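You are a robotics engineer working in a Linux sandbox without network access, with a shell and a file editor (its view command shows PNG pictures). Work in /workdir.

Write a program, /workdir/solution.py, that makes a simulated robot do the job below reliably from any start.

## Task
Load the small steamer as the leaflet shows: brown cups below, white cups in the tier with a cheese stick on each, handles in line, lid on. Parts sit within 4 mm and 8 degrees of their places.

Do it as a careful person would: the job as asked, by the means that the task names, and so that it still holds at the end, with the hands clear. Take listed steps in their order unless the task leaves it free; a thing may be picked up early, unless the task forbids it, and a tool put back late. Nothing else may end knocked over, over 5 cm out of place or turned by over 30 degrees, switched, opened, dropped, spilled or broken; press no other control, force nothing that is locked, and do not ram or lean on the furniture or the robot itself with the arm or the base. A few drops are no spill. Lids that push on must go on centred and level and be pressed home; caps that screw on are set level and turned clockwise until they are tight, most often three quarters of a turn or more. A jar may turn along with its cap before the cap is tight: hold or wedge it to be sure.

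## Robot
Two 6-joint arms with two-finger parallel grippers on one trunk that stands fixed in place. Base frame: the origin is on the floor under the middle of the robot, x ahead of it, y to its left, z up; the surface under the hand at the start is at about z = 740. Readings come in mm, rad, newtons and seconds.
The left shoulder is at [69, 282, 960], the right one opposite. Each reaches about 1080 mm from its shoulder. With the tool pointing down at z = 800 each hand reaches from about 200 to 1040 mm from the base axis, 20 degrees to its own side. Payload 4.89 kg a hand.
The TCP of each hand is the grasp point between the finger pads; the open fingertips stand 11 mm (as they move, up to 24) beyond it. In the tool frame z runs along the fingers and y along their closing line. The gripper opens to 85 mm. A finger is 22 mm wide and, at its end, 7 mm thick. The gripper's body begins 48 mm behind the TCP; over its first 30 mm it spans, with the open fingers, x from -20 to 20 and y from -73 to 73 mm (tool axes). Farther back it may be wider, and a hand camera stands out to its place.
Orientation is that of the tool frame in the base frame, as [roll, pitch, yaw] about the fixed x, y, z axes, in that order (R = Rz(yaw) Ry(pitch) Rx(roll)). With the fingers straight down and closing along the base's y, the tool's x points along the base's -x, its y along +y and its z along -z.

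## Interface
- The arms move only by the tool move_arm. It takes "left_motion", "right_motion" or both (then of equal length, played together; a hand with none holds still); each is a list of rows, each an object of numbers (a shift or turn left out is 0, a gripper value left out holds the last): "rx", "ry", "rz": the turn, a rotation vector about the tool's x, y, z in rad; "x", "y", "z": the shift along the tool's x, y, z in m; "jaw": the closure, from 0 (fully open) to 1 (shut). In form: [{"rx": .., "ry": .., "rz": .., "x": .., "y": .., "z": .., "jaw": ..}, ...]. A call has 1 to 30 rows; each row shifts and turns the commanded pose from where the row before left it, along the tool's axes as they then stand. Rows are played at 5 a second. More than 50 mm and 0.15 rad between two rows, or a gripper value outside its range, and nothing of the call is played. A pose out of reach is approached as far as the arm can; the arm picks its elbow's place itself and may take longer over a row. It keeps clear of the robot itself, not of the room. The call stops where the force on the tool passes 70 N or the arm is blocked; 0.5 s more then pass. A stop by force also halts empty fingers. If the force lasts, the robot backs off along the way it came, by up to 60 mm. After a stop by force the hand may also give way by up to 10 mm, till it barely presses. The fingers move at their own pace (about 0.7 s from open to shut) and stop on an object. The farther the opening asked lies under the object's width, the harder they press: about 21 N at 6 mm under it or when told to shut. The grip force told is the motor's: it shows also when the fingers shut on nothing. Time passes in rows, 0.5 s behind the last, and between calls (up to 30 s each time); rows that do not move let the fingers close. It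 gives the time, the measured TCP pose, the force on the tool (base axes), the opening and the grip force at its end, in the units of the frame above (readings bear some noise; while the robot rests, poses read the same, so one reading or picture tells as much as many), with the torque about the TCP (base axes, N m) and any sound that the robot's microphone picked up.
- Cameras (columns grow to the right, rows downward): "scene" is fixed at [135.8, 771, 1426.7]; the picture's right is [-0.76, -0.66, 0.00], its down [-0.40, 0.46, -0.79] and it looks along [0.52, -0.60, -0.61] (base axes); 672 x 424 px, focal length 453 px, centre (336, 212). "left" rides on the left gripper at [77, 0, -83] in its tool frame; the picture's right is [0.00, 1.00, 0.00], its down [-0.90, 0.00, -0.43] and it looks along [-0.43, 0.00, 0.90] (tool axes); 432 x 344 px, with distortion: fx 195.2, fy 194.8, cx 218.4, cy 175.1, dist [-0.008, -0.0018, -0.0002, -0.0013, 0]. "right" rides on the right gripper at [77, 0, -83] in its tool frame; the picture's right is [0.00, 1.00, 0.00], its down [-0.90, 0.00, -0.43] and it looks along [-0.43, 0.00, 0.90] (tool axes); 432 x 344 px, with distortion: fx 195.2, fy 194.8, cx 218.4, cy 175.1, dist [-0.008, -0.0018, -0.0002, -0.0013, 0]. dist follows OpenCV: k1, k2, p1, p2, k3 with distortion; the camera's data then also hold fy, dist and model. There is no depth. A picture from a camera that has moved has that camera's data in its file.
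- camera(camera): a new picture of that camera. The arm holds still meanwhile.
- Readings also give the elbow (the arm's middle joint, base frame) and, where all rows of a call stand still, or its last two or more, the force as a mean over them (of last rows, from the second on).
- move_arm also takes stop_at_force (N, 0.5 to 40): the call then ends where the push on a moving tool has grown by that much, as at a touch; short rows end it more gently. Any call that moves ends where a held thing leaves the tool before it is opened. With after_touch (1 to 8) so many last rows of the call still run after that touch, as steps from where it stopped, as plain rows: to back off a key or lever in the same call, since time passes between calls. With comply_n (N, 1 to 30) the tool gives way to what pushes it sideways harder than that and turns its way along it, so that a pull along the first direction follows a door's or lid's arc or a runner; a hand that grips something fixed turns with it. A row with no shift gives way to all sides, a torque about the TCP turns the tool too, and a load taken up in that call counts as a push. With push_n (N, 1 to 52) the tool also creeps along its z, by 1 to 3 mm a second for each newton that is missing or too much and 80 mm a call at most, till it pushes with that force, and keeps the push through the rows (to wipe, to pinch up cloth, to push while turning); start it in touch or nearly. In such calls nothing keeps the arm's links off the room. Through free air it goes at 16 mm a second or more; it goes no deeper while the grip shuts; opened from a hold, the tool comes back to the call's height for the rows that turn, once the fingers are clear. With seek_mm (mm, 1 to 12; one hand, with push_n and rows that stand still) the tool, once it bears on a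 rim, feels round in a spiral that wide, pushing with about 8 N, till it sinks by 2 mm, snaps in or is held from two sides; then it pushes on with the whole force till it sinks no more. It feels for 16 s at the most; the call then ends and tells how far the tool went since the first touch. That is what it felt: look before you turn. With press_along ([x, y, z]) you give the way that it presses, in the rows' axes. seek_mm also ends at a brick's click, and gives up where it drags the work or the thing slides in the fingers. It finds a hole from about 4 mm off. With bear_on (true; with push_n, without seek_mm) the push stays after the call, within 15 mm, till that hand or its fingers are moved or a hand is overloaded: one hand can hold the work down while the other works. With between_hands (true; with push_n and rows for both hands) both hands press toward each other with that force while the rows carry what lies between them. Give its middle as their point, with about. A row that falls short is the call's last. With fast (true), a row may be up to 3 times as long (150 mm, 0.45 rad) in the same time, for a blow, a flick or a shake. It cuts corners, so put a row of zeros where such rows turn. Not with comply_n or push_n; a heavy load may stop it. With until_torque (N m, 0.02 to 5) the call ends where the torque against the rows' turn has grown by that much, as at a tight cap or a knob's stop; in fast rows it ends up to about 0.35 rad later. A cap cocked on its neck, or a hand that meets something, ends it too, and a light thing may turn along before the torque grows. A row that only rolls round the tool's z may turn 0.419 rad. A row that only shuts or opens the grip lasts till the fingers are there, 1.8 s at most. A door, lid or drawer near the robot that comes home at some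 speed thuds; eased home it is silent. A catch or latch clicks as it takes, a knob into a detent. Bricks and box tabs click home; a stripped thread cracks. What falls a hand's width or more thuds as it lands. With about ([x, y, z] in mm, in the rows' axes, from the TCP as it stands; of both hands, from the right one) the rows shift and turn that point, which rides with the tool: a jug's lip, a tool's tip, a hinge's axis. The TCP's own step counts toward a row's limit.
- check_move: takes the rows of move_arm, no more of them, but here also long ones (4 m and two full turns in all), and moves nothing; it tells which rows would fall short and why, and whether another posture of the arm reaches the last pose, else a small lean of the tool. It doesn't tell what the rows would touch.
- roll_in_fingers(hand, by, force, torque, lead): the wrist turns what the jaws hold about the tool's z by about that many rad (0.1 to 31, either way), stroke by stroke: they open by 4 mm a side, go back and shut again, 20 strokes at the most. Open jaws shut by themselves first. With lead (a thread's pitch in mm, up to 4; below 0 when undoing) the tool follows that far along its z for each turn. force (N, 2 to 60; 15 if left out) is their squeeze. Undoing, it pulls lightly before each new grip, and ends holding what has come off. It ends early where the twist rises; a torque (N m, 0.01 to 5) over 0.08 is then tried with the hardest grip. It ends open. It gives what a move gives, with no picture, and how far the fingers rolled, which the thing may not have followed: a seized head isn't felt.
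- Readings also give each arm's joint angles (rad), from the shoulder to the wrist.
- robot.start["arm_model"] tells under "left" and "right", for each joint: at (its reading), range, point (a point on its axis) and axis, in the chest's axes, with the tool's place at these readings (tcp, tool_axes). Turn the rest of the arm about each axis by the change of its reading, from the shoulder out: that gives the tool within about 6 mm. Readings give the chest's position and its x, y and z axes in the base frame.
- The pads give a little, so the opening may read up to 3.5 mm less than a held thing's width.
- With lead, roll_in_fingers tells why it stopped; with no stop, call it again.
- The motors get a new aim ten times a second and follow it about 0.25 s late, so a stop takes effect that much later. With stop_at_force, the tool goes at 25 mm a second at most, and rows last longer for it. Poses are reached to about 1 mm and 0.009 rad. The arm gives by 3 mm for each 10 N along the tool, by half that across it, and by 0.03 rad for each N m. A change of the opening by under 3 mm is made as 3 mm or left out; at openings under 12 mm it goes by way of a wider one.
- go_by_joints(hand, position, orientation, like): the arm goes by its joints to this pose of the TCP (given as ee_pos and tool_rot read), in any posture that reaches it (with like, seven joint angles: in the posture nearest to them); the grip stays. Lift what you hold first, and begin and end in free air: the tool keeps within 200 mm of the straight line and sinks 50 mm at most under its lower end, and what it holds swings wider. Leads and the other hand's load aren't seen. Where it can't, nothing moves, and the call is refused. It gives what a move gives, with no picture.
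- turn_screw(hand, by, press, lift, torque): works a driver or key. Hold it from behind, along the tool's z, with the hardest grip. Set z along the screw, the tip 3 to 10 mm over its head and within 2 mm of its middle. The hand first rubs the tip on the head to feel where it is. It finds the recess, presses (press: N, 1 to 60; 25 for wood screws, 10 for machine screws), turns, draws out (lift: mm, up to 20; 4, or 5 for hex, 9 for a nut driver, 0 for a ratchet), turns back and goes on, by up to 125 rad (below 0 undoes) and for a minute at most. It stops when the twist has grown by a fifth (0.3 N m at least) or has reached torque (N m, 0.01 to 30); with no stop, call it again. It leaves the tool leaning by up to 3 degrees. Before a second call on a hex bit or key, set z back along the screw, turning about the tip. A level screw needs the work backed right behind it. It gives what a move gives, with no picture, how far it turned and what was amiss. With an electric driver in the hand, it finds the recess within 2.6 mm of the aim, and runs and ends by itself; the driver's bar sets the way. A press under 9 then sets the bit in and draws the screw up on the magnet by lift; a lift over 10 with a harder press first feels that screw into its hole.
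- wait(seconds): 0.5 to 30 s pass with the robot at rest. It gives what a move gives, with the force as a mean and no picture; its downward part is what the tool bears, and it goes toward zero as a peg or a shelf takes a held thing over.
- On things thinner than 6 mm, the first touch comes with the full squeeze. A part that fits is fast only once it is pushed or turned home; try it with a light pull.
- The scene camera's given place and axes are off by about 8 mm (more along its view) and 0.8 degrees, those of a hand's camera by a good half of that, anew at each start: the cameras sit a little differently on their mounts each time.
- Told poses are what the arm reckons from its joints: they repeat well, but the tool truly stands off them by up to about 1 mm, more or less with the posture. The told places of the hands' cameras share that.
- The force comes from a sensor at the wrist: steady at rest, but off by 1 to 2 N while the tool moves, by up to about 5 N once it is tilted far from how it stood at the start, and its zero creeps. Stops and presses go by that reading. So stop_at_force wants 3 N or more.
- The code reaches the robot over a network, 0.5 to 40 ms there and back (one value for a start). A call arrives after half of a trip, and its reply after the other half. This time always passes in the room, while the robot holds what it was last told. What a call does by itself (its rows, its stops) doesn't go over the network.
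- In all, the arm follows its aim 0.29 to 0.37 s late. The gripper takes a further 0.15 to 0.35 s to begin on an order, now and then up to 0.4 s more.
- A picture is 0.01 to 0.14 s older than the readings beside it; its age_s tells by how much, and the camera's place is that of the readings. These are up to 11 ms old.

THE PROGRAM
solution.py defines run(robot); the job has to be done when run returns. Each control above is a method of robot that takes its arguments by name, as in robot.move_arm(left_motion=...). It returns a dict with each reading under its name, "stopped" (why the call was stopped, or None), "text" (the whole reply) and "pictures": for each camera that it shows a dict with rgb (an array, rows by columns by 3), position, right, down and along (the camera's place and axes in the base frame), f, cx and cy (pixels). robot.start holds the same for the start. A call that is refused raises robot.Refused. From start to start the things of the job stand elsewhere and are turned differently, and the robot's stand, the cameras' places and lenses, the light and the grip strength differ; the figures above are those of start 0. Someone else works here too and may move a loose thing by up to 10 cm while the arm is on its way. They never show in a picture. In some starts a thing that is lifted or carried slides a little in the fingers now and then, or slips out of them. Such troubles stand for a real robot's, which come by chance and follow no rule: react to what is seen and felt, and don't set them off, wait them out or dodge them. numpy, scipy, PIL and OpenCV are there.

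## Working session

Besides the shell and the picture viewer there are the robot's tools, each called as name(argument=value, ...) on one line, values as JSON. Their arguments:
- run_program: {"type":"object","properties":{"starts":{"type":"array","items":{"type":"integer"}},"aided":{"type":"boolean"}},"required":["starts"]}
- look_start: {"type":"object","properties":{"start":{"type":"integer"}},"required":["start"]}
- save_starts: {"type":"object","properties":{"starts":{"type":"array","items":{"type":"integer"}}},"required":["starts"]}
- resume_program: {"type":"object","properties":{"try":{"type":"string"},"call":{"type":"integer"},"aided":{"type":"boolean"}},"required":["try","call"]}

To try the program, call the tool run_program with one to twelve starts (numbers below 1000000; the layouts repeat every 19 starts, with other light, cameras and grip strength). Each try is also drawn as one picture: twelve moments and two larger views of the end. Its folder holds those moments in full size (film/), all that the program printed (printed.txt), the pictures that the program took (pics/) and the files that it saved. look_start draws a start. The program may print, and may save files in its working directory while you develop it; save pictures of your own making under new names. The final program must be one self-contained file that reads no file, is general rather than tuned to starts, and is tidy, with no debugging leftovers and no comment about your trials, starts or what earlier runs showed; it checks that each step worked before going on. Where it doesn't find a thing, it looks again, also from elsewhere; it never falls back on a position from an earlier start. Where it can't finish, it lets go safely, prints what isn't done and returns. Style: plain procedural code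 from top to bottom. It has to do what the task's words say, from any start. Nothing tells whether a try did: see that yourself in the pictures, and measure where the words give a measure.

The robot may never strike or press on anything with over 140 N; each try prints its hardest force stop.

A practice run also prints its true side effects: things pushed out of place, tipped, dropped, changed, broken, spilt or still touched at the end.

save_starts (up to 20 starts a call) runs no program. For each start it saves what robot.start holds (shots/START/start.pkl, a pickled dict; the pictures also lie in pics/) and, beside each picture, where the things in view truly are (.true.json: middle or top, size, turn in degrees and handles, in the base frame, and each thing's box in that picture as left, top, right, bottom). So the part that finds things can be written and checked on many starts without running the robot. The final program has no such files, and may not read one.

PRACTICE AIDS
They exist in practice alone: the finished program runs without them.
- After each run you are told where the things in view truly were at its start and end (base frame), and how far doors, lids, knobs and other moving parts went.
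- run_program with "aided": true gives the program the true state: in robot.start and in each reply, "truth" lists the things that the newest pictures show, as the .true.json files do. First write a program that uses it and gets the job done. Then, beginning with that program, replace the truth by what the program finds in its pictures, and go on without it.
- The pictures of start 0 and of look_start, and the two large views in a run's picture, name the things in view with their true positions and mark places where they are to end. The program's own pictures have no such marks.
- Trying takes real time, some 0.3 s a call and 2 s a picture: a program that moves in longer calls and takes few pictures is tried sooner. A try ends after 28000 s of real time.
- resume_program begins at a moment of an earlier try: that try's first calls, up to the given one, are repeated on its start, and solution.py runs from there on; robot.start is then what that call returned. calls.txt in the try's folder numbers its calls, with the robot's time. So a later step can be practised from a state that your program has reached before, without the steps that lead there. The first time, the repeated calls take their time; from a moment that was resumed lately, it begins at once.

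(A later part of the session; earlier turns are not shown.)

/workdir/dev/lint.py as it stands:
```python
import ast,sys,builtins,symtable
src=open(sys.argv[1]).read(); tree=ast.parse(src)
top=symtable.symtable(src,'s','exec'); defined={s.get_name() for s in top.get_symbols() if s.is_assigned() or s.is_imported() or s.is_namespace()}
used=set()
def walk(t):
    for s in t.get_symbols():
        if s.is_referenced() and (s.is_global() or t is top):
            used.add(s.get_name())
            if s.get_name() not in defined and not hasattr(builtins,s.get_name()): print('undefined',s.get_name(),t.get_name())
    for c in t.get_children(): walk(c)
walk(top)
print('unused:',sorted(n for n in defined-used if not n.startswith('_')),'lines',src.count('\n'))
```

```bash
cd /workdir && cat src/c_see.py src/d_plan.py
```

```text
# ---------------------------------------------------------------- colours and edges

def tints(log):
    """How much redder than green, and greener than blue, a picture or its samples are."""
    return log[..., :2] - log[..., 1:]


def ramp(value, none, full):
    return np.clip((value - none) / (full - none), 0, 1)


def likeness(shot, kind):
    """How much each pixel has the colour of a kind of thing, judged against the board's wood."""
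    red, yellow = np.moveaxis(tints(shot["log"]) - state.wood[shot["hand"]], -1, 0)
    if kind == "brown cup":
        return ramp(red, 0.15, 0.35)
    if kind == "stick":
        return ramp(yellow - 1.2 * np.maximum(abs(red + 0.06) - 0.08, 0), 0.08, 0.34)
    return ramp(yellow - 0.38 * np.minimum(red, 0), -0.04, -0.10)


def in_sight(shot, points, hiding):
    """Which of a table of points are in the picture, and hidden neither by the hand nor by the given round things."""
    eye = camera_pose(shot)[0]
    seen = sample(shot, unhidden(shot), points, 0) > 0.99
    for item in hiding:
        radius = CUP_RIM if item["kind"] in CUPS else RIM_RADIUS
        top = item["p"][2] + RIM_OVER_PLATE.get(item["kind"], CUP_HEIGHT)
        share = np.clip((top - points[..., 2:]) / (eye[2] - points[..., 2:]), 0, 1)
        within = gap(np.linspace(points, points + (eye - points) * share, 5), item["p"]) < radius
        open_to_above = points[..., 2] > item["p"][2] - 2 if item["kind"] != "lid" else points[..., 2] > top
        seen &= within.all(0) & open_to_above | ~within.any(0)
    return seen


def arcs(radius, z, count, sign=0):
    """Edge runs around a circle."""
    angles = (np.arange(3.0 * count) * 120 / count).reshape(count, 3)
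    return [(circle(radius, run, z), circle(1.0, run + 90), z * Z, sign) for run in angles]


def edges(kind, eye):
    """The edges that show from eye, in the thing's own axes, as runs of three points.

    Returns the points, their directions, a point on the inner side of each run, and whether the picture gets
    brighter (1) or darker (-1) toward that side, or may do either (0).
    """
    runs = []
    if kind == "stick":
        centre = STICK_SIZE * Z / 2
        for along, a, b in ((X, Y, Z), (Y, Z, X), (Z, X, Y)):
            for faces in np.array([[a, b], [a, -b], [-a, b], [-a, -b]]):
                middle = centre + faces.sum(0) * (STICK_SIZE / 2 - STICK_BEVEL)
                facing = faces @ (eye - middle) / length(eye)
                if facing.prod() < 0 or along is not Z and facing.min() > 0.15:
                    for shift in (-0.2, 0.2) if along is Y else (0,):
                        points = middle + np.outer(shift + np.array([-1, 0, 1]) * (0.14 if shift else 0.28), along) * STICK_SIZE
                        runs.append((points, np.tile(along, (3, 1)), centre, 0))
    elif kind == "lid":
        for radius, z in LID_CIRCLES:
            runs += arcs(radius, z, int(radius / 4))
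    else:
        flare = (CUP_RIM - CUP_FOOT) / CUP_HEIGHT
        mouth, bottom = eye[2] > CUP_HEIGHT + 0.15 * length(eye), eye[2] < 0
        circles = [(arcs(CUP_RIM, CUP_HEIGHT, 16, int(mouth and kind == "white cup")), mouth), (arcs(CUP_FOOT, 0, 16), bottom)]
        for around, whole in circles:
            runs += [run for run in around if whole or circle(1.0, heading(run[0][1]), -flare) @ eye > CUP_FOOT]
        runs += arcs(CUP_MOUTH, CUP_HEIGHT, 16, -1) if mouth else []
        turning = (CUP_FOOT + flare * eye[2]) / length(eye[:2])
        if abs(turning) < 0.9:
            for angle in heading(eye) + np.degrees(np.arccos(turning)) * np.array([-1, 1]):
                for z in np.linspace(3, CUP_HEIGHT - 5, 6).reshape(2, 3):
                    runs.append((circle(CUP_FOOT + flare * z, angle, z), np.tile(circle(flare, angle, 1.0), (3, 1)),
                                 z[1] * Z, 0))
    return [np.array(part) for part in zip(*runs)]


def best_change(score, spreads):
    """The shift and turn with the highest score, by sampling ever closer around the best ones so far.

    The score gets a stack of changes and a width that shrinks to 0.
    """
    draws = np.random.default_rng(0).uniform(-1.7, 1.7, (10, 160, 6))
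    mean, scatter = np.zeros(6), np.diag(spreads)
    for number, draw in enumerate(draws):
        changes = mean + draw @ scatter
        elite = changes[np.argsort(-score(changes, 0.5 ** number))[:20]]
        mean = elite.mean(0)
        _, sizes, directions = np.linalg.svd(elite - mean, full_matrices=False)
        scatter = sizes[:, None] * directions / np.sqrt(len(elite)) * 1.25
    return mean


def edge_image(shot, kind):
    """Brightness and tints; on a brown cup, white glints count as dark, lest they be taken for its rim."""
    image = np.dstack([shot["log"].mean(-1), tints(shot["log"]) * 1.5])
    if kind == "brown cup":
        image[..., 0] += 5 * np.clip(image[..., 1] / 1.5 - state.wood[shot["hand"]][0] - 0.2, -0.3, 0)
    return image


def fit_edges(shot, item, spreads, held=False):
    """A cup, a stick or the lid moved onto the picture's edges, and how strong these are, from 0 to 1.

    The six spreads tell how far it may shift and turn: in the base's axes or, if it is held, in the tool's axes and
    about the point that is gripped. A white cup's rim is the brighter side only on the board.
    """
    kind, p, R, eye = item["kind"], item["p"], item["R"], camera_pose(shot)[0]
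    points, directions, inner, signs = edges(kind, (eye - p) @ R)
    shows = in_sight(shot, placed(points, p, R), [] if held or kind == "lid" else known(*BIG)).all(1)
    if shows.mean() < 0.25:
        return item, 0.0
    model = np.concatenate([points, points + directions, inner[:, None]], 1)[shows].reshape(-1, 3)
    signs = np.minimum(signs[shows], not held and is_loose(item)) * (tilt_of(item) < 45)
    image = edge_image(shot, kind)
    blur = 0.25 * max(spreads[:3]) * shot["focal"][0] / length(eye - p)
    doubt = np.divide(0.004, np.square(spreads), out=np.zeros(6), where=np.array(spreads) > 0)
    frame = np.kron(np.eye(2), shot["R"].T if held else np.eye(3))
    frame[3:, :3] = np.cross(np.radians(frame[3:, 3:]), -(KNOB_MIDDLE if kind == "lid" else CUP_HEIGHT) * R[:, 2]) * held

    def score(changes, width):
        poses = shifted(item, changes @ frame)
        pixels = project(shot, placed(model, poses["p"], poses["R"])).reshape(len(changes), -1, 7, 2)
        on, along, within = pixels[:, :, :3], pixels[:, :, 3:6] - pixels[:, :, :3], pixels[:, :, 6:] - pixels[:, :, :3]
        inward = along[..., ::-1] * [1, -1] / length(along)[..., None] * (0.7 + blur * width)
        inward *= np.sign((inward * within).sum(-1, keepdims=True))
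        step = np.subtract(*(pixel_values(image, (on + side * inward).reshape(len(changes), -1, 2)) for side in (1, -1)))
        step = step.reshape(len(changes), -1, 3, 3).mean(2)
        step = np.tanh(np.where(signs, signs * step[..., 0], length(step)) / 0.25)
        return step.mean(1) - np.square(changes) @ doubt

    change = best_change(score, spreads)
    return shifted(item, change @ frame), score(change[None], 0)[0]


# ---------------------------------------------------------------- finding things

def middle_of(item):
    return item["p"] + item["R"][..., 2] * {"stick": STICK_SIZE[2], "lid": 0}.get(item["kind"], CUP_HEIGHT) / 2


def floor_under(kind, place):
    """Height of what a small thing rests on there: a cup's batter, a vessel's plate, the board or the table."""
    floors = [item["p"][2] for item in known("pot", "tier") if gap(place, item["p"]) < RIM_RADIUS]
    floors += [cup["p"][2] + BATTER_HEIGHT for cup in known(*CUPS)
               if kind == "stick" and tilt_of(cup) < 45 and gap(place, cup["p"]) < CUP_MOUTH - 6]
    on_the_board = board_distance(place) < (3 if kind == "stick" else 10)
    return max(floors + [state.board["p"][2] if on_the_board else state.table])


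def resting(kind, place, floor, yaw=0.0, tilt=0.0):
    """A thing at rest on a level, with its middle over a place."""
    R = turn(Z, yaw) @ turn(Y, tilt)
    p = np.array([*place[:2], floor + CUP_FOOT * np.sin(np.radians(tilt)) + PLATE_HEIGHT.get(kind, 0)])
    p[:2] -= R[:2, 2] * CUP_HEIGHT / 2
    return thing(kind, p, R)


def find_board(shots, around):
    """The board's pose: where its outline holds the most wood and the least of the green table."""
    step, half = 2.0, 680
    grid = plane_grid(around, np.eye(3), half, step)
    seen = [sample(shot, unhidden(shot), grid, 0) for shot in shots]
    wood = sum(np.clip(8 * tints(sample(shot, shot["log"], grid))[..., 0], -1, 1) * mask
               for shot, mask in zip(shots, seen)) / (sum(seen) + 0.1)
    size = tuple(int(cells) // 2 * 2 + 1 for cells in 2 * BOARD_HALF / step)
    best = (-np.inf, None)
    for yaw in np.arange(-10.0, 10.2, 0.5):
        turned = cv2.warpAffine(wood, cv2.getRotationMatrix2D((half / step, half / step), yaw, 1), wood.shape)
        _, score, _, (col, row) = cv2.minMaxLoc(cv2.boxFilter(turned, -1, size, borderType=cv2.BORDER_CONSTANT))
        if score > best[0]:
            best = (score, thing("board", around + turn(Z, yaw) @ (grid[row, col] - around), turn(Z, yaw)))
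    return best[1]


def table_margin(shots):
    """How far the green table goes on in front of the board."""
    margins = np.arange(6.0, 90, 1.5)
    strip = np.stack(np.broadcast_arrays(-BOARD_HALF[0] - margins[:, None], np.linspace(-1, 1, 60) * BOARD_HALF[1],
                                         -BOARD_THICKNESS), -1)
    strip = placed(strip, state.board["p"], state.board["R"])
    red = np.hstack([np.where(in_sight(shot, strip, []), tints(sample(shot, shot["log"], strip))[..., 0], np.nan)
                     for shot in shots])
    red = np.nanmedian(red, 1)
    return margins[np.argmax(red[2:] - red[:-2]) + 1]


def wood_tint(shots):
    spots = np.array([[(x, y, 0) for x in np.linspace(-0.9, 0.9, 15) for y in np.linspace(-0.9, 0.9, 35)]])
    spots = placed(spots * np.append(BOARD_HALF, 0), state.board["p"], state.board["R"])
    tint = np.vstack([tints(sample(shot, shot["log"], spots))[in_sight(shot, spots, [])] for shot in shots])
    return np.median(tint[(tint[:, 0] > 0.03) & (tint[:, 1] > 0.12)], 0)


def find_vessel(kind, shots, z, levels=(0,)):
    """The best match of a vessel's plate in any of the pictures, if it is a clear one."""
    matches = [search_plate(shot, kind, on_level(shot, shot["centre"], z + level)[0], 280)
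               for shot in shots for level in levels]
    score, vessel = max(matches, key=lambda match: match[0])
    return dict(vessel, p=np.append(vessel["p"][:2], z)) if score > {"pot": 0.33, "tier": 0.2}[kind] else None


def possible_lids(shot, around, half, away_from):
    """Lids fitted to the three spots over a level that look most like the black knob, each with its score."""
    grid = plane_grid(around + KNOB_MIDDLE * Z, np.eye(3), half, 3.0)
    light = sample(shot, shot["log"], grid).mean(-1)
    dark = cv2.GaussianBlur(light, (0, 0), 9) - cv2.GaussianBlur(light, (0, 0), 3)
    dark *= cv2.erode(sample(shot, unhidden(shot), grid, 0), np.ones((9, 9))) * (board_distance(grid) < 60)
    for vessel in away_from:
        dark *= gap(grid, vessel["p"]) > 1.8 * RIM_RADIUS
    lids = []
    for _ in range(3):
        knob = grid[np.unravel_index(dark.argmax(), dark.shape)]
        lid, strength = fit_edges(shot, thing("lid", knob - KNOB_MIDDLE * Z, np.eye(3)), [4, 4, 0, 0, 0, 0])
        lids.append(((dark.max() + 2 * strength) * colour_share(shot, lid), lid))
        dark *= gap(grid, knob) > 40
    return lids


def find_lid(shots):
    """The lid on the board, by its black knob, its grey metal and its circles, if it shows clearly."""
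    lids = [lid for shot in shots for lid in possible_lids(shot, state.board["p"], 580, known("pot", "tier"))]
    score, lid = max(lids, key=lambda match: match[0])
    return lid if score > 0.8 else None


def colour_share(shot, item):
    """How much of a cup, a stick or the lid has its colour."""
    if item["kind"] == "stick":
        points = np.array([(x, y, 8) for x in (-3, 3) for y in (-8, 0, 8)])
    elif item["kind"] == "lid":
        points = circle(LID_CIRCLES[2][0], np.arange(0, 360, 15), LID_CIRCLES[2][1])
    else:
        rings = [(15, 27), (19, 29), (23, 30)] if tilt_of(item) < 45 else [(13, 5), (14, 15), (16, 25)]
        points = np.vstack([circle(radius, np.arange(0, 360, 30), z) for radius, z in rings])
    return sample(shot, likeness(shot, item["kind"]), placed(points, item["p"], item["R"])[None]).mean()


def shows_whole(shot, item):
    """Whether a cup or a stick would be in plain view, near enough and not seen from the side."""
    middle, eye = middle_of(item), camera_pose(shot)[0]
    radius, heights = (12, [[2], [5]]) if item["kind"] == "stick" else (25, [[12], [16]])
    around = middle + circle(radius, np.arange(0, 360, 30), np.array(heights))
    hiding = [other for other in known(*BIG, *CUPS) if other["kind"] in BIG or gap(middle_of(other), middle) > 30]
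    return gap(middle, eye) < min(250, 1.1 * (eye[2] - middle[2])) and in_sight(shot, around, hiding).mean() > 0.9


def rim_map(shot, grid, step):
    """How much each point of a grid looks like the middle of a cup's thin, bright rim."""
    light = sample(shot, shot["log"], grid).mean(-1)
    total = 0
    for angle in np.arange(0.0, 360, 20):
        inside, on, outside = (
            cv2.warpAffine(light, np.column_stack([np.eye(2), circle(-radius / step, angle)[:2]]), light.shape,
                           borderMode=cv2.BORDER_REPLICATE) for radius in (20.4, 23.2, 26.5))
        total = total + np.clip((on - np.maximum(inside, outside)) / 0.06, -1, 1)
    return total / 18


def seen_size(kind, lying):
    """Height over the floor and radius of the patch that a small thing shows from above."""
    return (8, 6) if kind == "stick" else (21, 15) if lying else (CUP_HEIGHT, 21)


def likely_places(shot, kind, vessel, lying):
    """Middles of the patches that look like a kind of thing, in a vessel or else on and beside the board."""
    eye, step = camera_pose(shot)[0], 1.5
    height, radius = seen_size(kind, lying)
    if vessel:
        height += BATTER_HEIGHT if kind == "stick" else 0
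        grid = plane_grid(vessel["p"] + height * Z, np.eye(3), 130, step)
        free = gap(grid, vessel["p"]) < RIM_RADIUS - 3
    else:
        grid = plane_grid(np.append(eye[:2], state.board["p"][2] + height), np.eye(3), 280, step)
        behind = eye + (grid - eye) * (eye[2] - state.table) / (eye[2] - grid[..., 2:])
        front = ((behind if lying else grid) - state.board["p"]) @ state.board["R"][:, 0] + BOARD_HALF[0]
        free = (front > 3 - state.margin) & (board_distance(grid) < 90) & (leaflet_distance(behind) > 0)
        for item in known(*BIG):
            free &= gap(grid, item["p"]) > RIM_RADIUS + 3
    free &= in_sight(shot, grid, known(*BIG))
    for cup in known(*CUPS) if lying else ():
        free &= (gap(grid, cup["p"]) > CUP_RIM + 8) | (tilt_of(cup) > 45)
    disc = cv2.getStructuringElement(cv2.MORPH_ELLIPSE, (int(2 * radius / step) + 1,) * 2).astype(np.float32)
    score = cv2.filter2D(sample(shot, likeness(shot, kind), grid) * free, -1, disc / disc.sum())
    if kind == "white cup" and not lying:
        score *= ramp(rim_map(shot, grid, step), -0.2, 0.8)
    places = []
    while score.max() > 0.35 and len(places) < 12:
        peak = grid[np.unravel_index(score.argmax(), score.shape)]
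        weight = np.maximum(score - 0.8 * score.max(), 0) * (gap(grid, peak) < 15)
        places.append(np.tensordot(weight, grid, 2) / weight.sum())
        score[gap(grid, places[-1]) < radius + 17] = 0
    return places


def rests(shot, kind, place, lying):
    """The spots, with their floors, where a small thing that is seen at a place may be resting."""
    eye, height = camera_pose(shot)[0], seen_size(kind, lying)[0]
    ray = (place - eye) / (place[2] - eye[2])
    spots = []
    for floor in {floor_under(kind, place + ray * dz) for dz in range(-30, 31, 5)}:
        spot = eye + ray * (floor + height - eye[2])
        if any(floor_under(kind, near) == floor for near in spot + circle(3, SIX)):
            spots.append((spot, floor))
    return spots


def hides_holes(shot, item):
    """Whether the holes that were seen and missed in a picture of a plate agree with a cup that stands or lies on it."""
    body = np.vstack([circle(CUP_FOOT - 2, np.arange(0, 360, 30), 2), circle(CUP_RIM - 2, np.arange(0, 360, 30), 28)])
    hull = cv2.convexHull(project(shot, placed(body, item["p"], item["R"])).astype(np.float32))
    behind = [seen for pixel, seen in shot["holes"] if cv2.pointPolygonTest(hull, pixel, False) > 0]
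    if tilt_of(item) > 45:
        return len(behind) >= 2 and not any(behind)
    return sum(behind) < 2


def identify(shot, kind, place, lying):
    """The cup or the stick that explains the picture at a place, if any."""
    if kind == "stick":
        yaws, wide, fine, needed = (0, 60, 120), [2, 2, 0, 0, 0, 20], [1.5, 1.5, 0, 0, 0, 8], 0.62
    elif lying:
        yaws, wide, fine, needed = range(0, 360, 30), [7, 7, 0, 0, 0, 15], [2, 2, 0, 0, 0, 5], 0.45
    elif kind == "brown cup":
        yaws, wide, fine, needed = (0,), [4, 4, 0, 0, 0, 0], [1.5, 1.5, 0, 0, 0, 0], 0.5
    else:
        yaws, wide, fine, needed = (0,), [2, 2, 0, 0, 0, 0], [1, 1, 0, 0, 0, 0], 0.2
    best = None
    for spot, floor in rests(shot, kind, place, lying):
        guesses = [resting(kind, spot, floor, yaw, CUP_LYING_TILT * lying) for yaw in yaws]
        item = max((fit_edges(shot, guess, wide) for guess in guesses), key=lambda fit: fit[1])[0]
        item, strength = fit_edges(shot, item, fine)
        item["dbg"] = (strength, colour_share(shot, item))
        coloured = colour_share(shot, item) > (0.15 if kind == "brown cup" and not lying else 0.6)
        if strength > needed and coloured and (kind != "white cup" or is_loose(item) or hides_holes(shot, item)):
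            best, needed = dict(item, strength=strength, range=length(item["p"] - camera_pose(shot)[0])), strength
    return best

# ---------------------------------------------------------------- choosing grasps

def hold(kind, point, R, on_pad, width, handicap):
    """A way to hold a thing: its pose in the tool frame, when the tool has the axes R in the thing's frame.

    The thing's point lies at on_pad, measured from the middle of the fingertips.
    """
    p = np.asarray(on_pad) + fingertip(width) * Z - R.T @ point
    return dict(thing(kind, p, R.T), width=width, handicap=handicap)


def holds(kind):
    ways = []
    for tilt in np.arange(-50.0, 51, 5):
        R, handicap = pointing_down(0, tilt), (tilt / 100) ** 2 + 0.1 * max(tilt / 40, 0) ** 2
        sine, cosine = np.sin(np.radians(tilt)), np.cos(np.radians(tilt))
        if kind == "lid":
            ways.append(hold(kind, KNOB_MIDDLE * Z, R, -11 * Z, 2 * KNOB_RADIUS, handicap))
        elif kind == "stick":
            for yaw, width, low, extra in ((90, STICK_SIZE[0], 2.2, 0), (0, STICK_SIZE[1], 6.2, 1.5)):
                corner = -11 * np.sign(tilt) * min(abs(tilt) / 30, 0.75)
                point = (low + 11 * abs(sine) - abs(corner * sine)) * Z
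                ways.append(hold(kind, point, pointing_down(yaw, tilt), -corner * X, width, handicap + extra))
        elif kind == "tier":
            for angle in (40, 65, 90, 115, 140) if abs(tilt) in (0, 15, 30) else ():
                point = circle(RIM_RADIUS - 1.8, angle, RIM_OVER_PLATE["tier"])
                ways += [hold(kind, point, pointing_down(angle + side, tilt), -31 * Z, 4.0, handicap) for side in (-90, 90)]
        else:
            for depth, aside, extra in ((13, 0, 0), (9.5, 0, 0.15), (9, 5, 0.3), (7, 0, 0.5), (9, 7, 0.55), (6.5, 5.5, 0.6)):
                on_pad = aside * np.sign(tilt) * X - depth * Z
                ways.append(hold(kind, CUP_HEIGHT * Z, R, on_pad, 2 * CUP_RIM, handicap + extra))
    return sorted(ways, key=lambda way: way["handicap"])


def tool_for(load, p, R):
    """Tool pose that puts a load, given in the tool frame, at a pose or at a stack of poses."""
    tool_R = R @ load["R"].T
    return p - tool_R @ load["p"], tool_R


def best_pose(hand, load, target, opening, without):
    """Of the tool poses that have the load at the target, alike by its symmetry, the one with the most room.

    Returns a cost, which is infinite if there is no such pose, and the target turned to suit. A wrist roll near
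    the load's "roll", if it has one, is preferred.
    """
    spins = (0.0, 180.0) if load["kind"] in ("stick", "tier") else np.arange(0.0, 360, 7.5)
    frames = target["R"] @ turn(Z, spins)
    p, R = tool_for(load, target["p"], frames)
    hover = p + HOVER[load["kind"]] * Z
    good = reachable(hand, p, R, 6) & reachable(hand, hover, R, 6) & (R[:, 2, 2] < -0.55)
    if not good.any():
        return np.inf, None
    frames, p, R, hover = frames[good], p[good], R[good], hover[good]
    rings = obstacles(without)
    room = clearance(hand, p, R, opening, rings[beside(target["p"], rings) < np.where(rings[:, 4] > target["p"][2] + 40, 300, 170)])
    stretch, roll, _ = arm_posture(hand, hover, R)
    cost = np.exp(-room / 3).sum(-1) + np.exp((stretch - ARM_REACH) / 8) + 0.03 * (roll / 180) ** 2 + R[:, 2, 1] ** 2
    cost += 0.04 * length(R[..., 0] - tool_pose(hand)[1][:, 0]) + 0.12 * ((roll - load.get("roll", roll)) / 180) ** 2
    cost[room.min(-1) < 1] = np.inf
    return cost.min(), thing(target["kind"], target["p"], frames[np.argmin(cost)])


def pick_pose(hand, load, item):
    """As best_pose, with the opening to use; the fingers open wide only where there is room for that."""
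    best = (np.inf, None, None)
    for play, handicap in zip(PLAY[item["kind"]], (0, 0.3)):
        if handicap < best[0]:
            opening = load["width"] + 2 * play
            cost, frame = best_pose(hand, load, item, opening, [item, *under(item)])
            if cost + handicap < best[0] and (handicap or is_loose(item)):
                best = (cost + handicap, frame, opening)
    return best


def put_pose(hand, load, goal, item=None):
    return best_pose(hand, load, goal, load["width"] + 2 * PLAY[goal["kind"]][1], [item, *under(goal)])


def is_loose(item):
    """Whether a thing stands on the board or the table, not in or on a vessel."""
    return not any(other is not item and gap(other["p"], item["p"]) < RIM_RADIUS + 40 * (item["kind"] in BIG)
                   and other["p"][2] < item["p"][2] + 5 for other in known("pot", "tier"))


def under(item):
    """The cup that a stick lies on, if any, as a list."""
    return [cup for cup in state.things if item["kind"] == "stick" and cup["kind"] == "white cup"
            and gap(cup["p"], item["p"]) < CUP_MOUTH]


def tried_before(hand, item, load):
    """A cost for each earlier attempt at a thing that still lies there: more if it was made in the same way."""
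    return sum(0.15 + 0.5 * (same_hand == hand and length(R - load["R"]).max() < 0.2)
               for same_hand, p, R in state.attempts if length(p - item["p"]) < 10)


def plan(items, goal):
    """The hand, the item and the hold that get one of the items to the goal best, or None."""
    least, best = np.inf, None
    for way in holds(goal["kind"]):
        for hand in HANDS:
            if way["handicap"] + 0.08 > least:
                return best
            cost, frame = put_pose(hand, way, goal, items[0])
            cost += way["handicap"]
            if cost + 0.08 < least:
                load = dict(way, roll=arm_posture(hand, *tool_for(way, frame["p"], frame["R"]))[1])
                for item in items:
                    total = cost + pick_pose(hand, load, item)[0] + tried_before(hand, item, load)
                    if total < least:
                        least, best = total, (hand, item, load)
    return best
```

```bash
cd /workdir && cat src/e_track.py
```

```text
# ---------------------------------------------------------------- keeping track

def forget(item):
    state.things = [other for other in state.things if other is not item]


def missing():
    """The kinds of which not all things are known or in a hand."""
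    held = state.held.load["kind"] if state.held else None
    return [kind for kind in BIG + SMALL if len(known(kind)) + (kind == held) < (6 if kind in SMALL else 1)]


def steamer():
    """The uppermost vessel of the steamer as it stands so far."""
    return known("tier" if "tier" in state.done else "pot")[0]


def uncovered(vessel):
    return not any(gap(item["p"], vessel["p"]) < RIM_RADIUS and item["p"][2] > vessel["p"][2] + 20 for item in known(*BIG))


def within(item, vessel):
    return gap(item["p"], vessel["p"]) < RIM_RADIUS and -5 < item["p"][2] - vessel["p"][2] < TIER_OVER_POT - 5


def relocate(vessel, pose):
    """Give a vessel a new pose, and take along what it holds, and the pot under a tier that is seated."""
    p, spin = vessel["p"], Rotation.from_matrix(pose["R"] @ vessel["R"].T).as_matrix()
    for item in state.things:
        if within(item, vessel) or "tier" in state.done and gap(item["p"], p) < RIM_RADIUS:
            item.update(p=pose["p"] + spin @ (item["p"] - p), R=spin @ item["R"])


def holes_in_sight(shot, vessel, pose, hiding):
    """Which holes would show if the vessel, with the cups in it, were at a pose."""
    holes = placed(HOLES, pose["p"], pose["R"])
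    cups = [thing(cup["kind"], pose["p"] + pose["R"] @ ((cup["p"] - vessel["p"]) @ vessel["R"]), cup["R"])
            for cup in known(*CUPS) if within(cup, vessel)] + list(hiding)
    shown = in_sight(shot, holes[None], [pose, *cups])[0]
    for cup in cups:
        shown &= gap(holes, cup["p"]) > CUP_RIM
    return shown


def plate_in(shot, vessel, guess, free, hiding=()):
    """The vessel's pose from its holes, if enough of those that should show lie near where the guess has them.

    A free vessel may be tilted, and may have anything beneath its holes.
    """
    fitted, agreeing = fit_plate(shot, guess, np.array([5, 5, 5, 3, 3, 3] if free else [3, 3, 1, 0.01, 0.01, 2]))
    expected = holes_in_sight(shot, vessel, fitted, hiding)
    fitted["dbg"] = (len(agreeing), expected.sum(), expected[agreeing].sum())
    if expected[agreeing].sum() < max(7, (0.25 if free else 0.4) * expected.sum()):
        return None
    pixels = project(shot, placed(HOLES, fitted["p"], fitted["R"]))
    shot["holes"] = [(tuple(pixel), number in agreeing) for number, pixel in enumerate(pixels)]
    return fitted if free else thing(fitted["kind"], fitted["p"], turn(Z, yaw_of(fitted)))


def measure(shot, item, guess=None, hiding=()):
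    """Bring the pose of the pot, the tier or the lid up to date; tells whether the picture shows it about there."""
    free = item["kind"] not in state.done and not is_loose(item)
    if item["kind"] == "lid":
        spreads = [2.5, 2.5, 2.5, 2, 2, 0] if free else [3, 3, 0, 0, 0, 0]
        others = [lid for score, lid in possible_lids(shot, item["p"], 150, []) if score > 0.6]
        fitted, strength = max((fit_edges(shot, lid, spreads) for lid in [item, *others]), key=lambda fit: fit[1])
        state.plate_dbg = [round(strength, 2), round(colour_share(shot, fitted), 2)]
        if strength < 0.24 or colour_share(shot, fitted) < 0.6:
            return False
        item.update(fitted)
        return True
    fitted = plate_in(shot, item, guess or item, free, hiding)
    if fitted:
        relocate(item, fitted)
    return fitted is not None


def confirm(shot, item, hiding=()):
    """Measure the pot, the tier or the lid; it is no trouble if too little of a plate shows to tell."""
    hidden = item["kind"] != "lid" and holes_in_sight(shot, item, item, hiding).sum() < 14
    if not (measure(shot, item, None, hiding) or hidden or follow(shot, item, hiding)):
        raise Trouble(f"the {item['kind']} is not where it was")


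def same_thing(a, b):
    """Whether two sightings are too near each other to be two things, allowing for a mistaken floor."""
    reach = 12.5 if a["kind"] == "stick" else 35
    return gap(middle_of(a), middle_of(b)) < reach + min(abs(a["p"][2] - b["p"][2]), 12)


def differs(a, b):
    turned = a["kind"] == "stick" and abs(wrap(yaw_of(a) - yaw_of(b), 180)) > 15
    return turned or length(middle_of(a) - middle_of(b)) > 4 or abs(tilt_of(a) - tilt_of(b)) > 30


def observe_kind(shot, kind, vessel, tipped):
    """Bring the things of one kind up to date, in a vessel or else on the board; tipped adds a search for lying cups."""
    here = [item for item in known(kind) if (within(item, vessel) if vessel else is_loose(item))]
    watched = [item for item in here if shows_whole(shot, item)]
    places = [(place, False) for place in likely_places(shot, kind, vessel, False)]
    for item in watched:
        lying = tilt_of(item) > 45
        place = np.append(middle_of(item)[:2], floor_under(kind, middle_of(item)) + seen_size(kind, lying)[0])
        if lying or not any(length(place - other) < 3 for other, _ in places):
            places.append((place, lying))
    if tipped and kind in CUPS:
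        places += [(place, True) for place in likely_places(shot, kind, vessel, True)]
    found = [item for place, lying in places if (item := identify(shot, kind, place, lying))]
    kept = []
    for item in sorted(found, key=lambda item: (tilt_of(item) > 45, -item["strength"])):
        if any(same_thing(item, other) for other in kept) or not shows_whole(shot, item):
            continue
        kept.append(item)
        old = next((other for other in here if same_thing(item, other)), None)
        if old is None and (not vessel or kind in missing()):
            state.things.append(item)
        elif old and item["range"] < old["range"] * (2 if differs(item, old) else 1.3):
            old.update(item)
    for item in watched:
        near = length(item["p"] - camera_pose(shot)[0]) < 1.3 * max(item["range"], 200)
        if not any(same_thing(item, other) for other in found) and (near or colour_share(shot, item) < 0.1):
            forget(item)


def observe(shot, vessel=None, tipped=()):
    """Bring the cups and sticks on the board, and in a vessel that has been measured in this picture, up to date."""
    for kind in SMALL:
        if kind not in state.done:
            if vessel and (kind == "brown cup" or "tier" in state.done):
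                observe_kind(shot, kind, vessel, kind in tipped)
            observe_kind(shot, kind, None, kind in tipped)


def look_from_either(place, distance):
    """A picture of a place by the hand on its side, or else by the other one; None if neither can."""
    hands = HANDS if (place - state.board["p"]) @ state.board["R"][:, 1] > 0 else HANDS[::-1]
    for hand in hands:
        if len(viewpoints(hand, place, distance)[0]):
            return look_at(hand, place, distance)
    return None


def inspect(item):
    """Look at the pot, the tier or the lid from above, follow it if it has moved, and see what it holds."""
    for distance in (240, 340, 240, 400, 260):
        shot = look_from_either(item["p"] + (40 * Z if item["kind"] == "lid" else 0), distance)
        if shot and measure(shot, item) and distance < 300:
            return observe(shot, item if item["kind"] != "lid" and uncovered(item) else None, missing())
        if shot and distance > 300:
            follow(shot, item)
    if item["kind"] != "pot" and item["kind"] not in state.done:
        forget(item)
    raise Trouble(f"the {item['kind']} is not where it was")


def follow(shot, item, hiding=()):
    """Find the pot, the tier or the lid anew in a picture of where it was."""
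    if item["kind"] == "lid":
        return measure(shot, item)
    guess = search_plate(shot, item["kind"], item["p"], 140)[1]
    guess = turned_like(guess, item, 60) if item is steamer() else turned_like(line_up_with_handles([shot], guess), item, 180)
    return measure(shot, item, guess, hiding)


def on_board(x, y):
    return state.board["p"] + state.board["R"] @ [x, y, 0]


def notice_big(shots):
    """Add the tier and the lid to the known things, if they are missing and stand on the board in the pictures."""
    if "tier" in missing():
        tier = find_vessel("tier", shots, state.board["p"][2] + PLATE_HEIGHT["tier"])
        if tier and gap(tier["p"], known("pot")[0]["p"]) > 1.9 * RIM_RADIUS:
            state.things.append(line_up_with_handles(shots, tier))
    if "lid" in missing():
        state.things += filter(None, [find_lid(shots)])


def search(near=()):
    """Look at ever more places until nothing is missing."""
    views = [(place, 300) for place in near]
    if set(missing()) & set(BIG):
        views += [(on_board(70, y), 380) for y in (-330, 330, -150, 150)]
    views += [(on_board(-195, y), 280) for y in (-420, -280, -140, 0, 140, 280, 420)]
    views += [(on_board(x, y), 320) for x in (-60, 140) for y in (450, 170, -170, -450)]
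    for place, distance in views:
        shot = missing() and look_from_either(place, distance)
        if shot:
            notice_big([shot])
            observe(shot)
            observe(shot, None, missing())
```

```bash
cd /workdir && cat src/f_job.py; cat dev/wrap.py; cat build.sh dev/ed.py
```

```text
# ---------------------------------------------------------------- picking and placing

def squeeze(load):
    """The opening to ask for when gripping; a stick is only just squeezed, the less the stronger the fingers are."""
    gentle = max(42 / state.strength, 1.25)
    return load["width"] - {"stick": gentle, "tier": 4.0, "lid": 13.0}.get(load["kind"], 7.5)


def holding(hand, load):
    return grip_of(hand) > 0.8 and max(squeeze(load), 1.5) < opening_of(hand) < load["width"] + 3.5


def check_grip(hand, load):
    if not holding(hand, load):
        raise Trouble(f"the {load['kind']} has slipped out")


def close_to(hand, p, R):
    now_p, now_R = tool_pose(hand)
    return length(p - now_p) < 7 and length(R - now_R).max() < 0.3


def look_at_item(hand, item):
    """Bring the thing under the hand, and its neighbours, up to date."""
    shot = snap(hand)
    big = item if item["kind"] in BIG else next((vessel for vessel in known("pot", "tier") if within(item, vessel)), None)
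    if big:
        confirm(shot, big)
    observe(shot, big if big is not item else None)
    if not among(item, state.things):
        raise Trouble(f"the {item['kind']} is not where it was")


def pick(hand, item, load):
    kind = item["kind"]
    park(other_hand(hand))
    state.attempts.append((hand, item["p"], load["R"]))
    for looks in range(5):
        _, frame, opening = pick_pose(hand, load, item)
        if frame is None or looks == 4:
            raise Trouble(f"the {kind} cannot be gripped as planned")
        p, R = tool_for(load, frame["p"], frame["R"])
        hover = p + HOVER[kind] * Z
        if looks and close_to(hand, hover, R):
            break
        travel(hand, hover, R, opening)
        look_at_item(hand, item)
    move_through(hand, [(hover, R)])
    if abs(opening_of(hand) - opening) > 2.5:
        set_opening(hand, opening)
    if lower(hand, p, R, p[2] + 1) < p[2] + 2.5:
        set_opening(hand, squeeze(load))
        if holding(hand, load):
            forget(item)
            state.strength = max(state.strength, grip_of(hand))
            state.held = SimpleNamespace(hand=hand, load=load, item=item)
            load["roll"] = arm_posture(hand, p, R)[1]
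            move_through(hand, [(hover, R)], 20)
            return check_grip(hand, load)
        set_opening(hand, opening)
    move_through(hand, [(hover, R)])
    look_at_item(hand, item)
    raise Trouble(f"the {kind} was not gripped")


def held_pose(hand, load):
    p, R = tool_pose(hand)
    return thing(load["kind"], p + R @ load["p"], R @ load["R"])


def find_in_fingers(shot, item):
    """The pose of a held thing: the expected one, unless the picture clearly tells of another."""
    if item["kind"] == "stick":
        return item
    if item["kind"] == "tier":
        return plate_in(shot, item, item, True) or plate_in(shot, item, nearest_plate(shot, item), True) or item
    nudged, least = fit_edges(shot, item, STEADY, held=True)
    slid = item
    for share in (1, 0.5):
        slid, strength = fit_edges(shot, slid, share * np.array(SLIDE[item["kind"]]), held=True)
    state.load_dbg = [least, strength]
    if strength > max(least + 0.15, 0.25):
        return slid
    return nudged if least > 0.15 and length(middle_of(nudged) - middle_of(item)) > 2 else item


def look_at_load(hand, load):
    """Bring the pose of the held thing in the fingers up to date; returns the picture."""
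    check_grip(hand, load)
    shot = snap(hand)
    fitted = find_in_fingers(shot, held_pose(hand, load))
    load.update(p=(fitted["p"] - shot["p"]) @ shot["R"], R=shot["R"].T @ fitted["R"])
    return shot


def put(hand, load, aim, vessel=None, leeway=6.0):
    """Set the held thing down where aim() tells, if it touches no higher than leeway over that.

    The vessel is the one that it goes into, if that can be watched.
    """
    kind = load["kind"]
    for looks in range(5):
        frame = put_pose(hand, load, aim())[1]
        if frame is None or looks == 4:
            raise Trouble(f"the {kind} cannot be set down as it is held")
        p, R = tool_for(load, frame["p"], frame["R"])
        hover = p + HOVER[kind] * Z
        if looks and close_to(hand, hover, R):
            break
        travel(hand, hover, R, load=load)
        shot = look_at_load(hand, load)
        if vessel:
            confirm(shot, vessel, [held_pose(hand, load)] if kind in CUPS else [])
    above = {"stick": 5, "tier": 14, "lid": 14}.get(kind, 7)
    move_through(hand, [(hover, R)])
    height = lower(hand, p + above * Z, R, p[2] + above + 1)
    if height < p[2] + above + 2:
        height = lower(hand, p - 4 * Z, R, p[2] + 1.5, 0.6 if kind == "stick" else 1.0)
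    if not holding(hand, load) or height > p[2] + leeway:
        move_through(hand, [(hover, R)], 20)
        raise Trouble(f"the {kind} did not go down into its place")
    item = state.held.item
    item.update(frame, range=300.0)
    set_opening(hand, load["width"] + 2 * PLAY[kind][1])
    state.things.append(item)
    state.held = None
    move_through(hand, [(tool_pose(hand)[0] + 15 * Z, R)], 5)
    move_through(hand, [(hover, R)])
    return item


def free_places(item):
    """Upright poses on the board with room around them, the handiest first."""
    kind, rings = item["kind"], obstacles([item])[1:]
    rings[:, 3] += rings[:, 2]
    rings[:, 2] = 0
    foot = {"tier": RIM_RADIUS, "lid": RIM_RADIUS - 30}.get(kind, 45)
    xs, ys = (np.arange(foot - half, half - foot, 12.0) for half in BOARD_HALF)
    spots = np.array([on_board(x, y) for x in xs for y in ys])
    own = np.array(outline(resting(kind, np.zeros(3), 0, yaw_of(item))))
    room = (beside(spots[:, None, :2] + own[:, :2], rings) - own[:, 2:3] - own[:, 3:4]).min(1)
    towering = 0.5 * np.maximum(rings[:, 4] - state.board["p"][2] - CUP_HEIGHT, 0) * (kind in SMALL)
    cost = 0.03 * gap(spots, item["p"] if kind in BIG else on_board(-100, 0)) - np.minimum((room - towering).min(1), 50)
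    best = [n for n in np.argsort(cost) if room[n].min() > 5][:120:6]
    return [resting(kind, spots[n], state.board["p"][2], yaw_of(item)) for n in best]


def set_aside(hand, load):
    """Put the held thing down on a free part of the board."""
    place = next((place for place in free_places(state.held.item) if put_pose(hand, load, place)[1]), None)
    if place is None:
        raise Trouble(f"there is no room to put the {load['kind']} down")
    look_at_item(hand, put(hand, load, lambda: place, leeway=18.0))


def regrasp(items):
    """Stand one of the things upright on a free part of the board, where it can be taken anew."""
    for item in items:
        for place in free_places(item)[:6]:
            way = plan([item], place)
            if way:
                hand, _, load = way
                pick(hand, item, load)
                return set_aside(hand, load)
    raise Trouble(f"no {items[0]['kind']} can be gripped")


# ---------------------------------------------------------------- the job

def goals(kind):
    """The poses in which the things of a kind are to end."""
    base = known("pot" if kind in ("brown cup", "tier") else "tier")[0]
    if kind in BIG:
        rise = TIER_OVER_POT if kind == "tier" else RIM_OVER_PLATE["tier"] - LID_SKIRT
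        return [thing(kind, base["p"] + rise * Z, base["R"])]
    seats = [thing(kind, base["p"] + base["R"] @ circle(SEAT_RADIUS, angle), base["R"] @ turn(Z, angle)) for angle in SIX]
    for seat in seats if kind == "stick" else ():
        cups = [cup["p"] for cup in known("white cup") if length(cup["p"] - seat["p"]) < 5]
        seat["p"] = np.mean([seat["p"], *cups], 0) + BATTER_HEIGHT * Z
    return seats


def settled(item, goal):
    turned = abs(wrap(yaw_of(item) - yaw_of(goal), 180)) if item["kind"] in ("stick", "tier") else 0
    return gap(item["p"], goal["p"]) < 2.8 and abs(item["p"][2] - goal["p"][2]) < 3 and max(turned, tilt_of(item)) < 5


def vacant(kind):
    return [number for number, goal in enumerate(goals(kind)) if not any(settled(item, goal) for item in known(kind))]


def move_next(kind):
    """Bring one thing of a kind to a place that is still vacant."""
    places = goals(kind)
    spare = [item for item in known(kind) if not any(settled(item, goal) for goal in places)]
    if not spare:
        raise Trouble(f"a {kind} is missing")
    strays = [item for item in spare if not is_loose(item)]
    if strays and kind in BIG:
        return regrasp(strays)
    if strays:
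        spare, numbers = strays[:1], [min(vacant(kind), key=lambda n: gap(places[n]["p"], strays[0]["p"]))]
    else:
        numbers = sorted(vacant(kind), key=lambda n: -length(places[n]["p"][:2]))
    if kind in BIG:
        inspect(steamer())
    for number in numbers:
        way = plan(spare, goals(kind)[number])
        if way:
            break
    else:
        return regrasp(spare)
    hand, item, load = way
    pick(hand, item, load)
    put(hand, load, lambda: goals(kind)[number], None if kind in BIG else steamer())
    if kind in BIG:
        inspect(item)
    else:
        look_at_item(hand, item)


def recover():
    """Put down what is held, look at everything anew, and find what is missing."""
    near = []
    if state.held and holding(state.held.hand, state.held.load):
        set_aside(state.held.hand, state.held.load)
    elif state.held:
        item, place = state.held.item, held_pose(state.held.hand, state.held.load)["p"]
        state.held = None
        near = [np.append(place[:2], state.board["p"][2])]
        if item["kind"] in BIG and gap(place, steamer()["p"]) < 40:
            state.things.append(goals(item["kind"])[0])
    for item in known(*BIG):
        if uncovered(item) and (item is steamer() or item["kind"] not in state.done):
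            inspect(item)
    search(near)


def complete(kind):
    """Bring all things of a kind to their places, and see that they are there."""
    troubled = False
    for _ in range(24 if kind in SMALL else 10):
        try:
            if troubled:
                recover()
            else:
                move_next(kind)
            if kind in SMALL and not vacant(kind):
                inspect(steamer())
            troubled = False
        except (Trouble, state.robot.Refused) as trouble:
            print(f"Trouble: {trouble}.")
            troubled = True
        if not troubled and not vacant(kind):
            return state.done.append(kind)
    raise Trouble(f"placing the {kind} keeps failing")


def find_pot():
    """Find the pot and calibrate both cameras on it; returns the pictures that were taken from high up."""
    shots, level = [], state.board["p"][2]
    for attempt, x in enumerate((800, 680, 920)):
        shots += filter(None, [look_from_either(np.array([x, y, level]), 400) for y in (170, -170)])
        pot = find_vessel("pot", shots[-2:], level + PLATE_HEIGHT["pot"], range(-24, 25, 8))
        if pot:
            state.things = [pot]
            state.board = find_board(shots, np.append(pot["p"][:2], level))
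            try:
                for hand in HANDS[::-1]:
                    pot.update(calibrate(hand, pot, attempt))
                return shots
            except Trouble as trouble:
                print(f"Trouble: {trouble}.")
    raise Trouble("the pot is not to be seen well enough")


def take_stock():
    """Find the board and everything on it."""
    shots = find_pot()
    state.board["p"][2] = known("pot")[0]["p"][2] - PLATE_HEIGHT["pot"]
    state.table = state.board["p"][2] - BOARD_THICKNESS
    survey = list(filter(None, [look_from_either(on_board(-100, y), 350) for y in (345, 115, -115, -345)]))
    shots += survey
    state.board = find_board(shots, state.board["p"])
    state.margin = table_margin(shots)
    state.wood = {hand: wood_tint([shot for shot in shots if shot["hand"] == hand]) for hand in HANDS}
    notice_big(shots)
    for shot in survey:
        observe(shot)
    search()


def withdraw():
    """Put down what is still held, if need be right where it is, and take the hands away."""
    if state.held:
        hand, load = state.held.hand, state.held.load
        try:
            set_aside(hand, load)
        except (Trouble, state.robot.Refused):
            p, R = tool_pose(hand)
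            if state.held and holding(hand, load):
                move_through(hand, [(np.append(p[:2], state.table + 30), R)], stop_at_force=3)
                set_opening(hand, load["width"] + 12)
                move_through(hand, [(p, R)], 10)
            state.held = None
    for hand in HANDS:
        try:
            park(hand, 200)
        except (Trouble, state.robot.Refused) as trouble:
            print(f"The {hand} hand stays where it is: {trouble}.")


def run(robot):
    state.robot, state.reading = robot, robot.start
    state.shoulder = {hand: np.add(robot.start["arm_model"][hand]["point"][0], robot.start["chest position"])
                      for hand in HANDS}
    state.mount = {hand: told_mount(hand) for hand in HANDS}
    state.table = TABLE_Z
    state.board = thing("board", [750, 0, TABLE_Z + BOARD_THICKNESS], np.eye(3))
    state.things, state.done, state.attempts = [], [], []
    state.held, state.strength = None, 21.0
    steps = ["brown cup", "tier", "white cup", "stick", "lid"]
    try:
        take_stock()
        for kind in steps:
            complete(kind)
    except (Trouble, robot.Refused) as trouble:
        print(f"Stopped: {trouble}. Not done: {', '.join(steps[len(state.done):])}.")
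    withdraw()


# ======== development harness ========
import pickle as _pickle, time as _time, traceback as _tb, sys as _sys
np.set_printoptions(precision=1, suppress=True, linewidth=200)
_LOG = []
_F = open('trace.txt', 'w')
def _p(*a):
    print(f"[{state.robot.n:3d} s{len(_LOG) - 1} {state.reading['time_s']:.0f}]", *a, file=_F, flush=True)
_snap = snap
def snap(hand):
    s = _snap(hand)
    f = _sys._getframe(1); tag = f.f_code.co_name + '<' + f.f_back.f_code.co_name
    s['id'] = len(_LOG)
    e = {k: v for k, v in s.items() if k != 'log'}
    state.truth = state.robot.last.get('truth')
    e.update(rgb=state.robot.last['pictures'][hand]['rgb'], truth=state.truth, tag=tag, t=state.reading['time_s'],
             call=state.robot.n, things=_pickle.loads(_pickle.dumps(state.things)), mount=dict(state.mount),
             held=_pickle.loads(_pickle.dumps(state.held and (state.held.hand, state.held.load, state.held.item))), done=list(state.done))
    _LOG.append(e)
    return s
def _true(item):
    key = item['kind'].split()[0]
    T = [t for t in (getattr(state, 'truth', None) or []) if key in t['name'].split()]
    if not T: return ''
    off = {'pot': -7.1, 'tier': 29.4, 'lid': 54.5}.get(item['kind'])
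    m = middle_of(item) if off is None else item['p'] + item['R'][:, 2] * off
    t = min(T, key=lambda t: length(np.array(t['centre']) - m))
    y = f" yaw{wrap(yaw_of(item) - t['yaw'], 180):+.0f}" if key in ('stick', 'tier', 'pot') else ''
    return f"err{m - t['centre']}{y} tilt {tilt_of(item):.0f}/{t['tilt']}"
def _d(item):
    return f"{item['kind']} {item['p']} {np.round(item.get('dbg', 0), 2).tolist()} {_true(item)}"
class _Spy:
    def __init__(s, r): s.r = r; s.start = r.start; s.Refused = r.Refused; s.n = 0
    def __getattr__(s, k):
        f = getattr(s.r, k)
        def g(**kw):
            s.n += 1
            s.last = f(**kw)
            h = 'left' if 'left_motion' in kw else 'right'
            if s.last.get('stopped') and kw.get('stop_at_force') != 3: _p('  STOP', s.last['stopped'][11:55], s.last[h + '_ee_pos'], s.last[h + '_ft_force'], s.last[h + '_opening'])
            for line in s.last.get('text', '').splitlines():
                if ('sound' in line.lower() or 'short' in line.lower()): _p('  TEXT', line[:200])
            return s.last
        return g
_pick, _put, _lal, _lai, _measure, _observe, _cc, _recover, _so, _ts = pick, put, look_at_load, look_at_item, measure, observe, inspect, recover, set_opening, take_stock
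def pick(hand, item, load):
    _p('PICK', hand, item['kind'], item['p'], 'handicap', round(load['handicap'], 2), 'tilt', round(tilt_of({'R': -load['R']})), 'w', load['width'])
    _pick(hand, item, load)
def set_opening(hand, opening):
    _so(hand, opening)
    _p(f"  jaw {opening:.1f} -> {opening_of(hand)} {state.reading[hand + '_grip_force']} N z {tool_pose(hand)[0][2]:.1f} F", state.reading[hand + '_ft_force'])
def look_at_load(hand, load):
    before = dict(load)
    s = _lal(hand, load)
    _p('  load', load['p'] - before['p'], Rotation.from_matrix(load['R'] @ before['R'].T).as_rotvec(degrees=True), _d(dict(held_pose(hand, load), dbg=state.plate_dbg if load['kind'] == 'tier' else getattr(state, 'load_dbg', 0))))
    load['dbg'] = 1
    return s
def _goal(item):
    try:
        g = min(goals(item['kind']), key=lambda g: length(g['p'] - item['p']))
        return f"GOAL d{item['p'] - g['p']} yaw{wrap(yaw_of(item) - yaw_of(g), 180) * (item['kind'] in ('stick', 'tier')):+.1f}" if length(g['p'] - item['p']) < 30 else ''
    except IndexError: return ''
def look_at_item(hand, item):
    before = item['p']
    _lai(hand, item)
    _p('  item', item['p'] - before, _d(item), _goal(item))
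def inspect(item):
    _cc(item)
    _p('  insp', _d(item), _goal(item) if item['kind'] != 'pot' else '')
def measure(shot, vessel, *a):
    before = vessel['p']
    ok = _measure(shot, vessel, *a)
    _p('  meas', ok, vessel['p'] - before, _true(vessel), state.plate_dbg)
    return ok
_pi = plate_in
def plate_in(shot, vessel, guess, leeway, *a):
    global fit_plate
    keep = fit_plate; got = []
    fit_plate = lambda *b: got.append(keep(*b)) or got[0]
    try: return _pi(shot, vessel, guess, leeway, *a)
    finally: fit_plate = keep; state.plate_dbg = [int(x) for x in got[0][0].get('dbg', [])]
def observe(shot, *a):
    before = list(state.things)
    _observe(shot, *a)
    if getattr(state, 'stocked', 0):
        for it in state.things:
            if not any(it is b for b in before): _p('  + NEW', _d(it))
    for it in before:
        if not among(it, state.things): _p('  - GONE', _d(it))
def recover():
    _p('RECOVER')
    _recover()
def take_stock():
    _ts()
    state.stocked = 1
    _p('STOCK', [len(known(k)) for k in BIG + SMALL], state.margin)
_lower = lower
def lower(hand, p, R, enough, step=45.0):
    n = state.robot.n
    h = _lower(hand, p, R, enough, step)
    if state.robot.n - n > 1 or h > enough: _p('  LOWER', state.robot.n - n, 'calls; over enough', round(h - enough, 1), 'step', step)
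    return h
_init = Trouble.__init__
def _tinit(self, *a):
    _init(self, *a); _p('TROUBLE', *a)
Trouble.__init__ = _tinit
_run = run
def run(robot):
    try:
        _run(_Spy(robot))
    finally:
        print('cpu', round(_time.process_time(), 1))
        _pickle.dump(dict(shots=_LOG, state={k: v for k, v in vars(state).items() if k not in ('robot', 'reading')}), open('log.pkl', 'wb'))

_complete = complete
def complete(kind):
    _complete(kind)
    _p('DONE', kind)
    for it in known(kind): _p('     ', _d(it), _goal(it))
cd /workdir && cat src/*.py dev/wrap.py > solution.py && python3 dev/lint.py solution.py
class F:
    def __init__(s,p): s.p='/workdir/src/'+p+'.py' if '/' not in p else p; s.s=open(s.p).read()
    def __enter__(s): return s.rep
    def rep(s,a,b):
        assert s.s.count(a)==1,(a,s.s.count(a))
        s.s=s.s.replace(a,b)
    def __exit__(s,t,*a):
        if t is None: open(s.p,'w').write(s.s)
```

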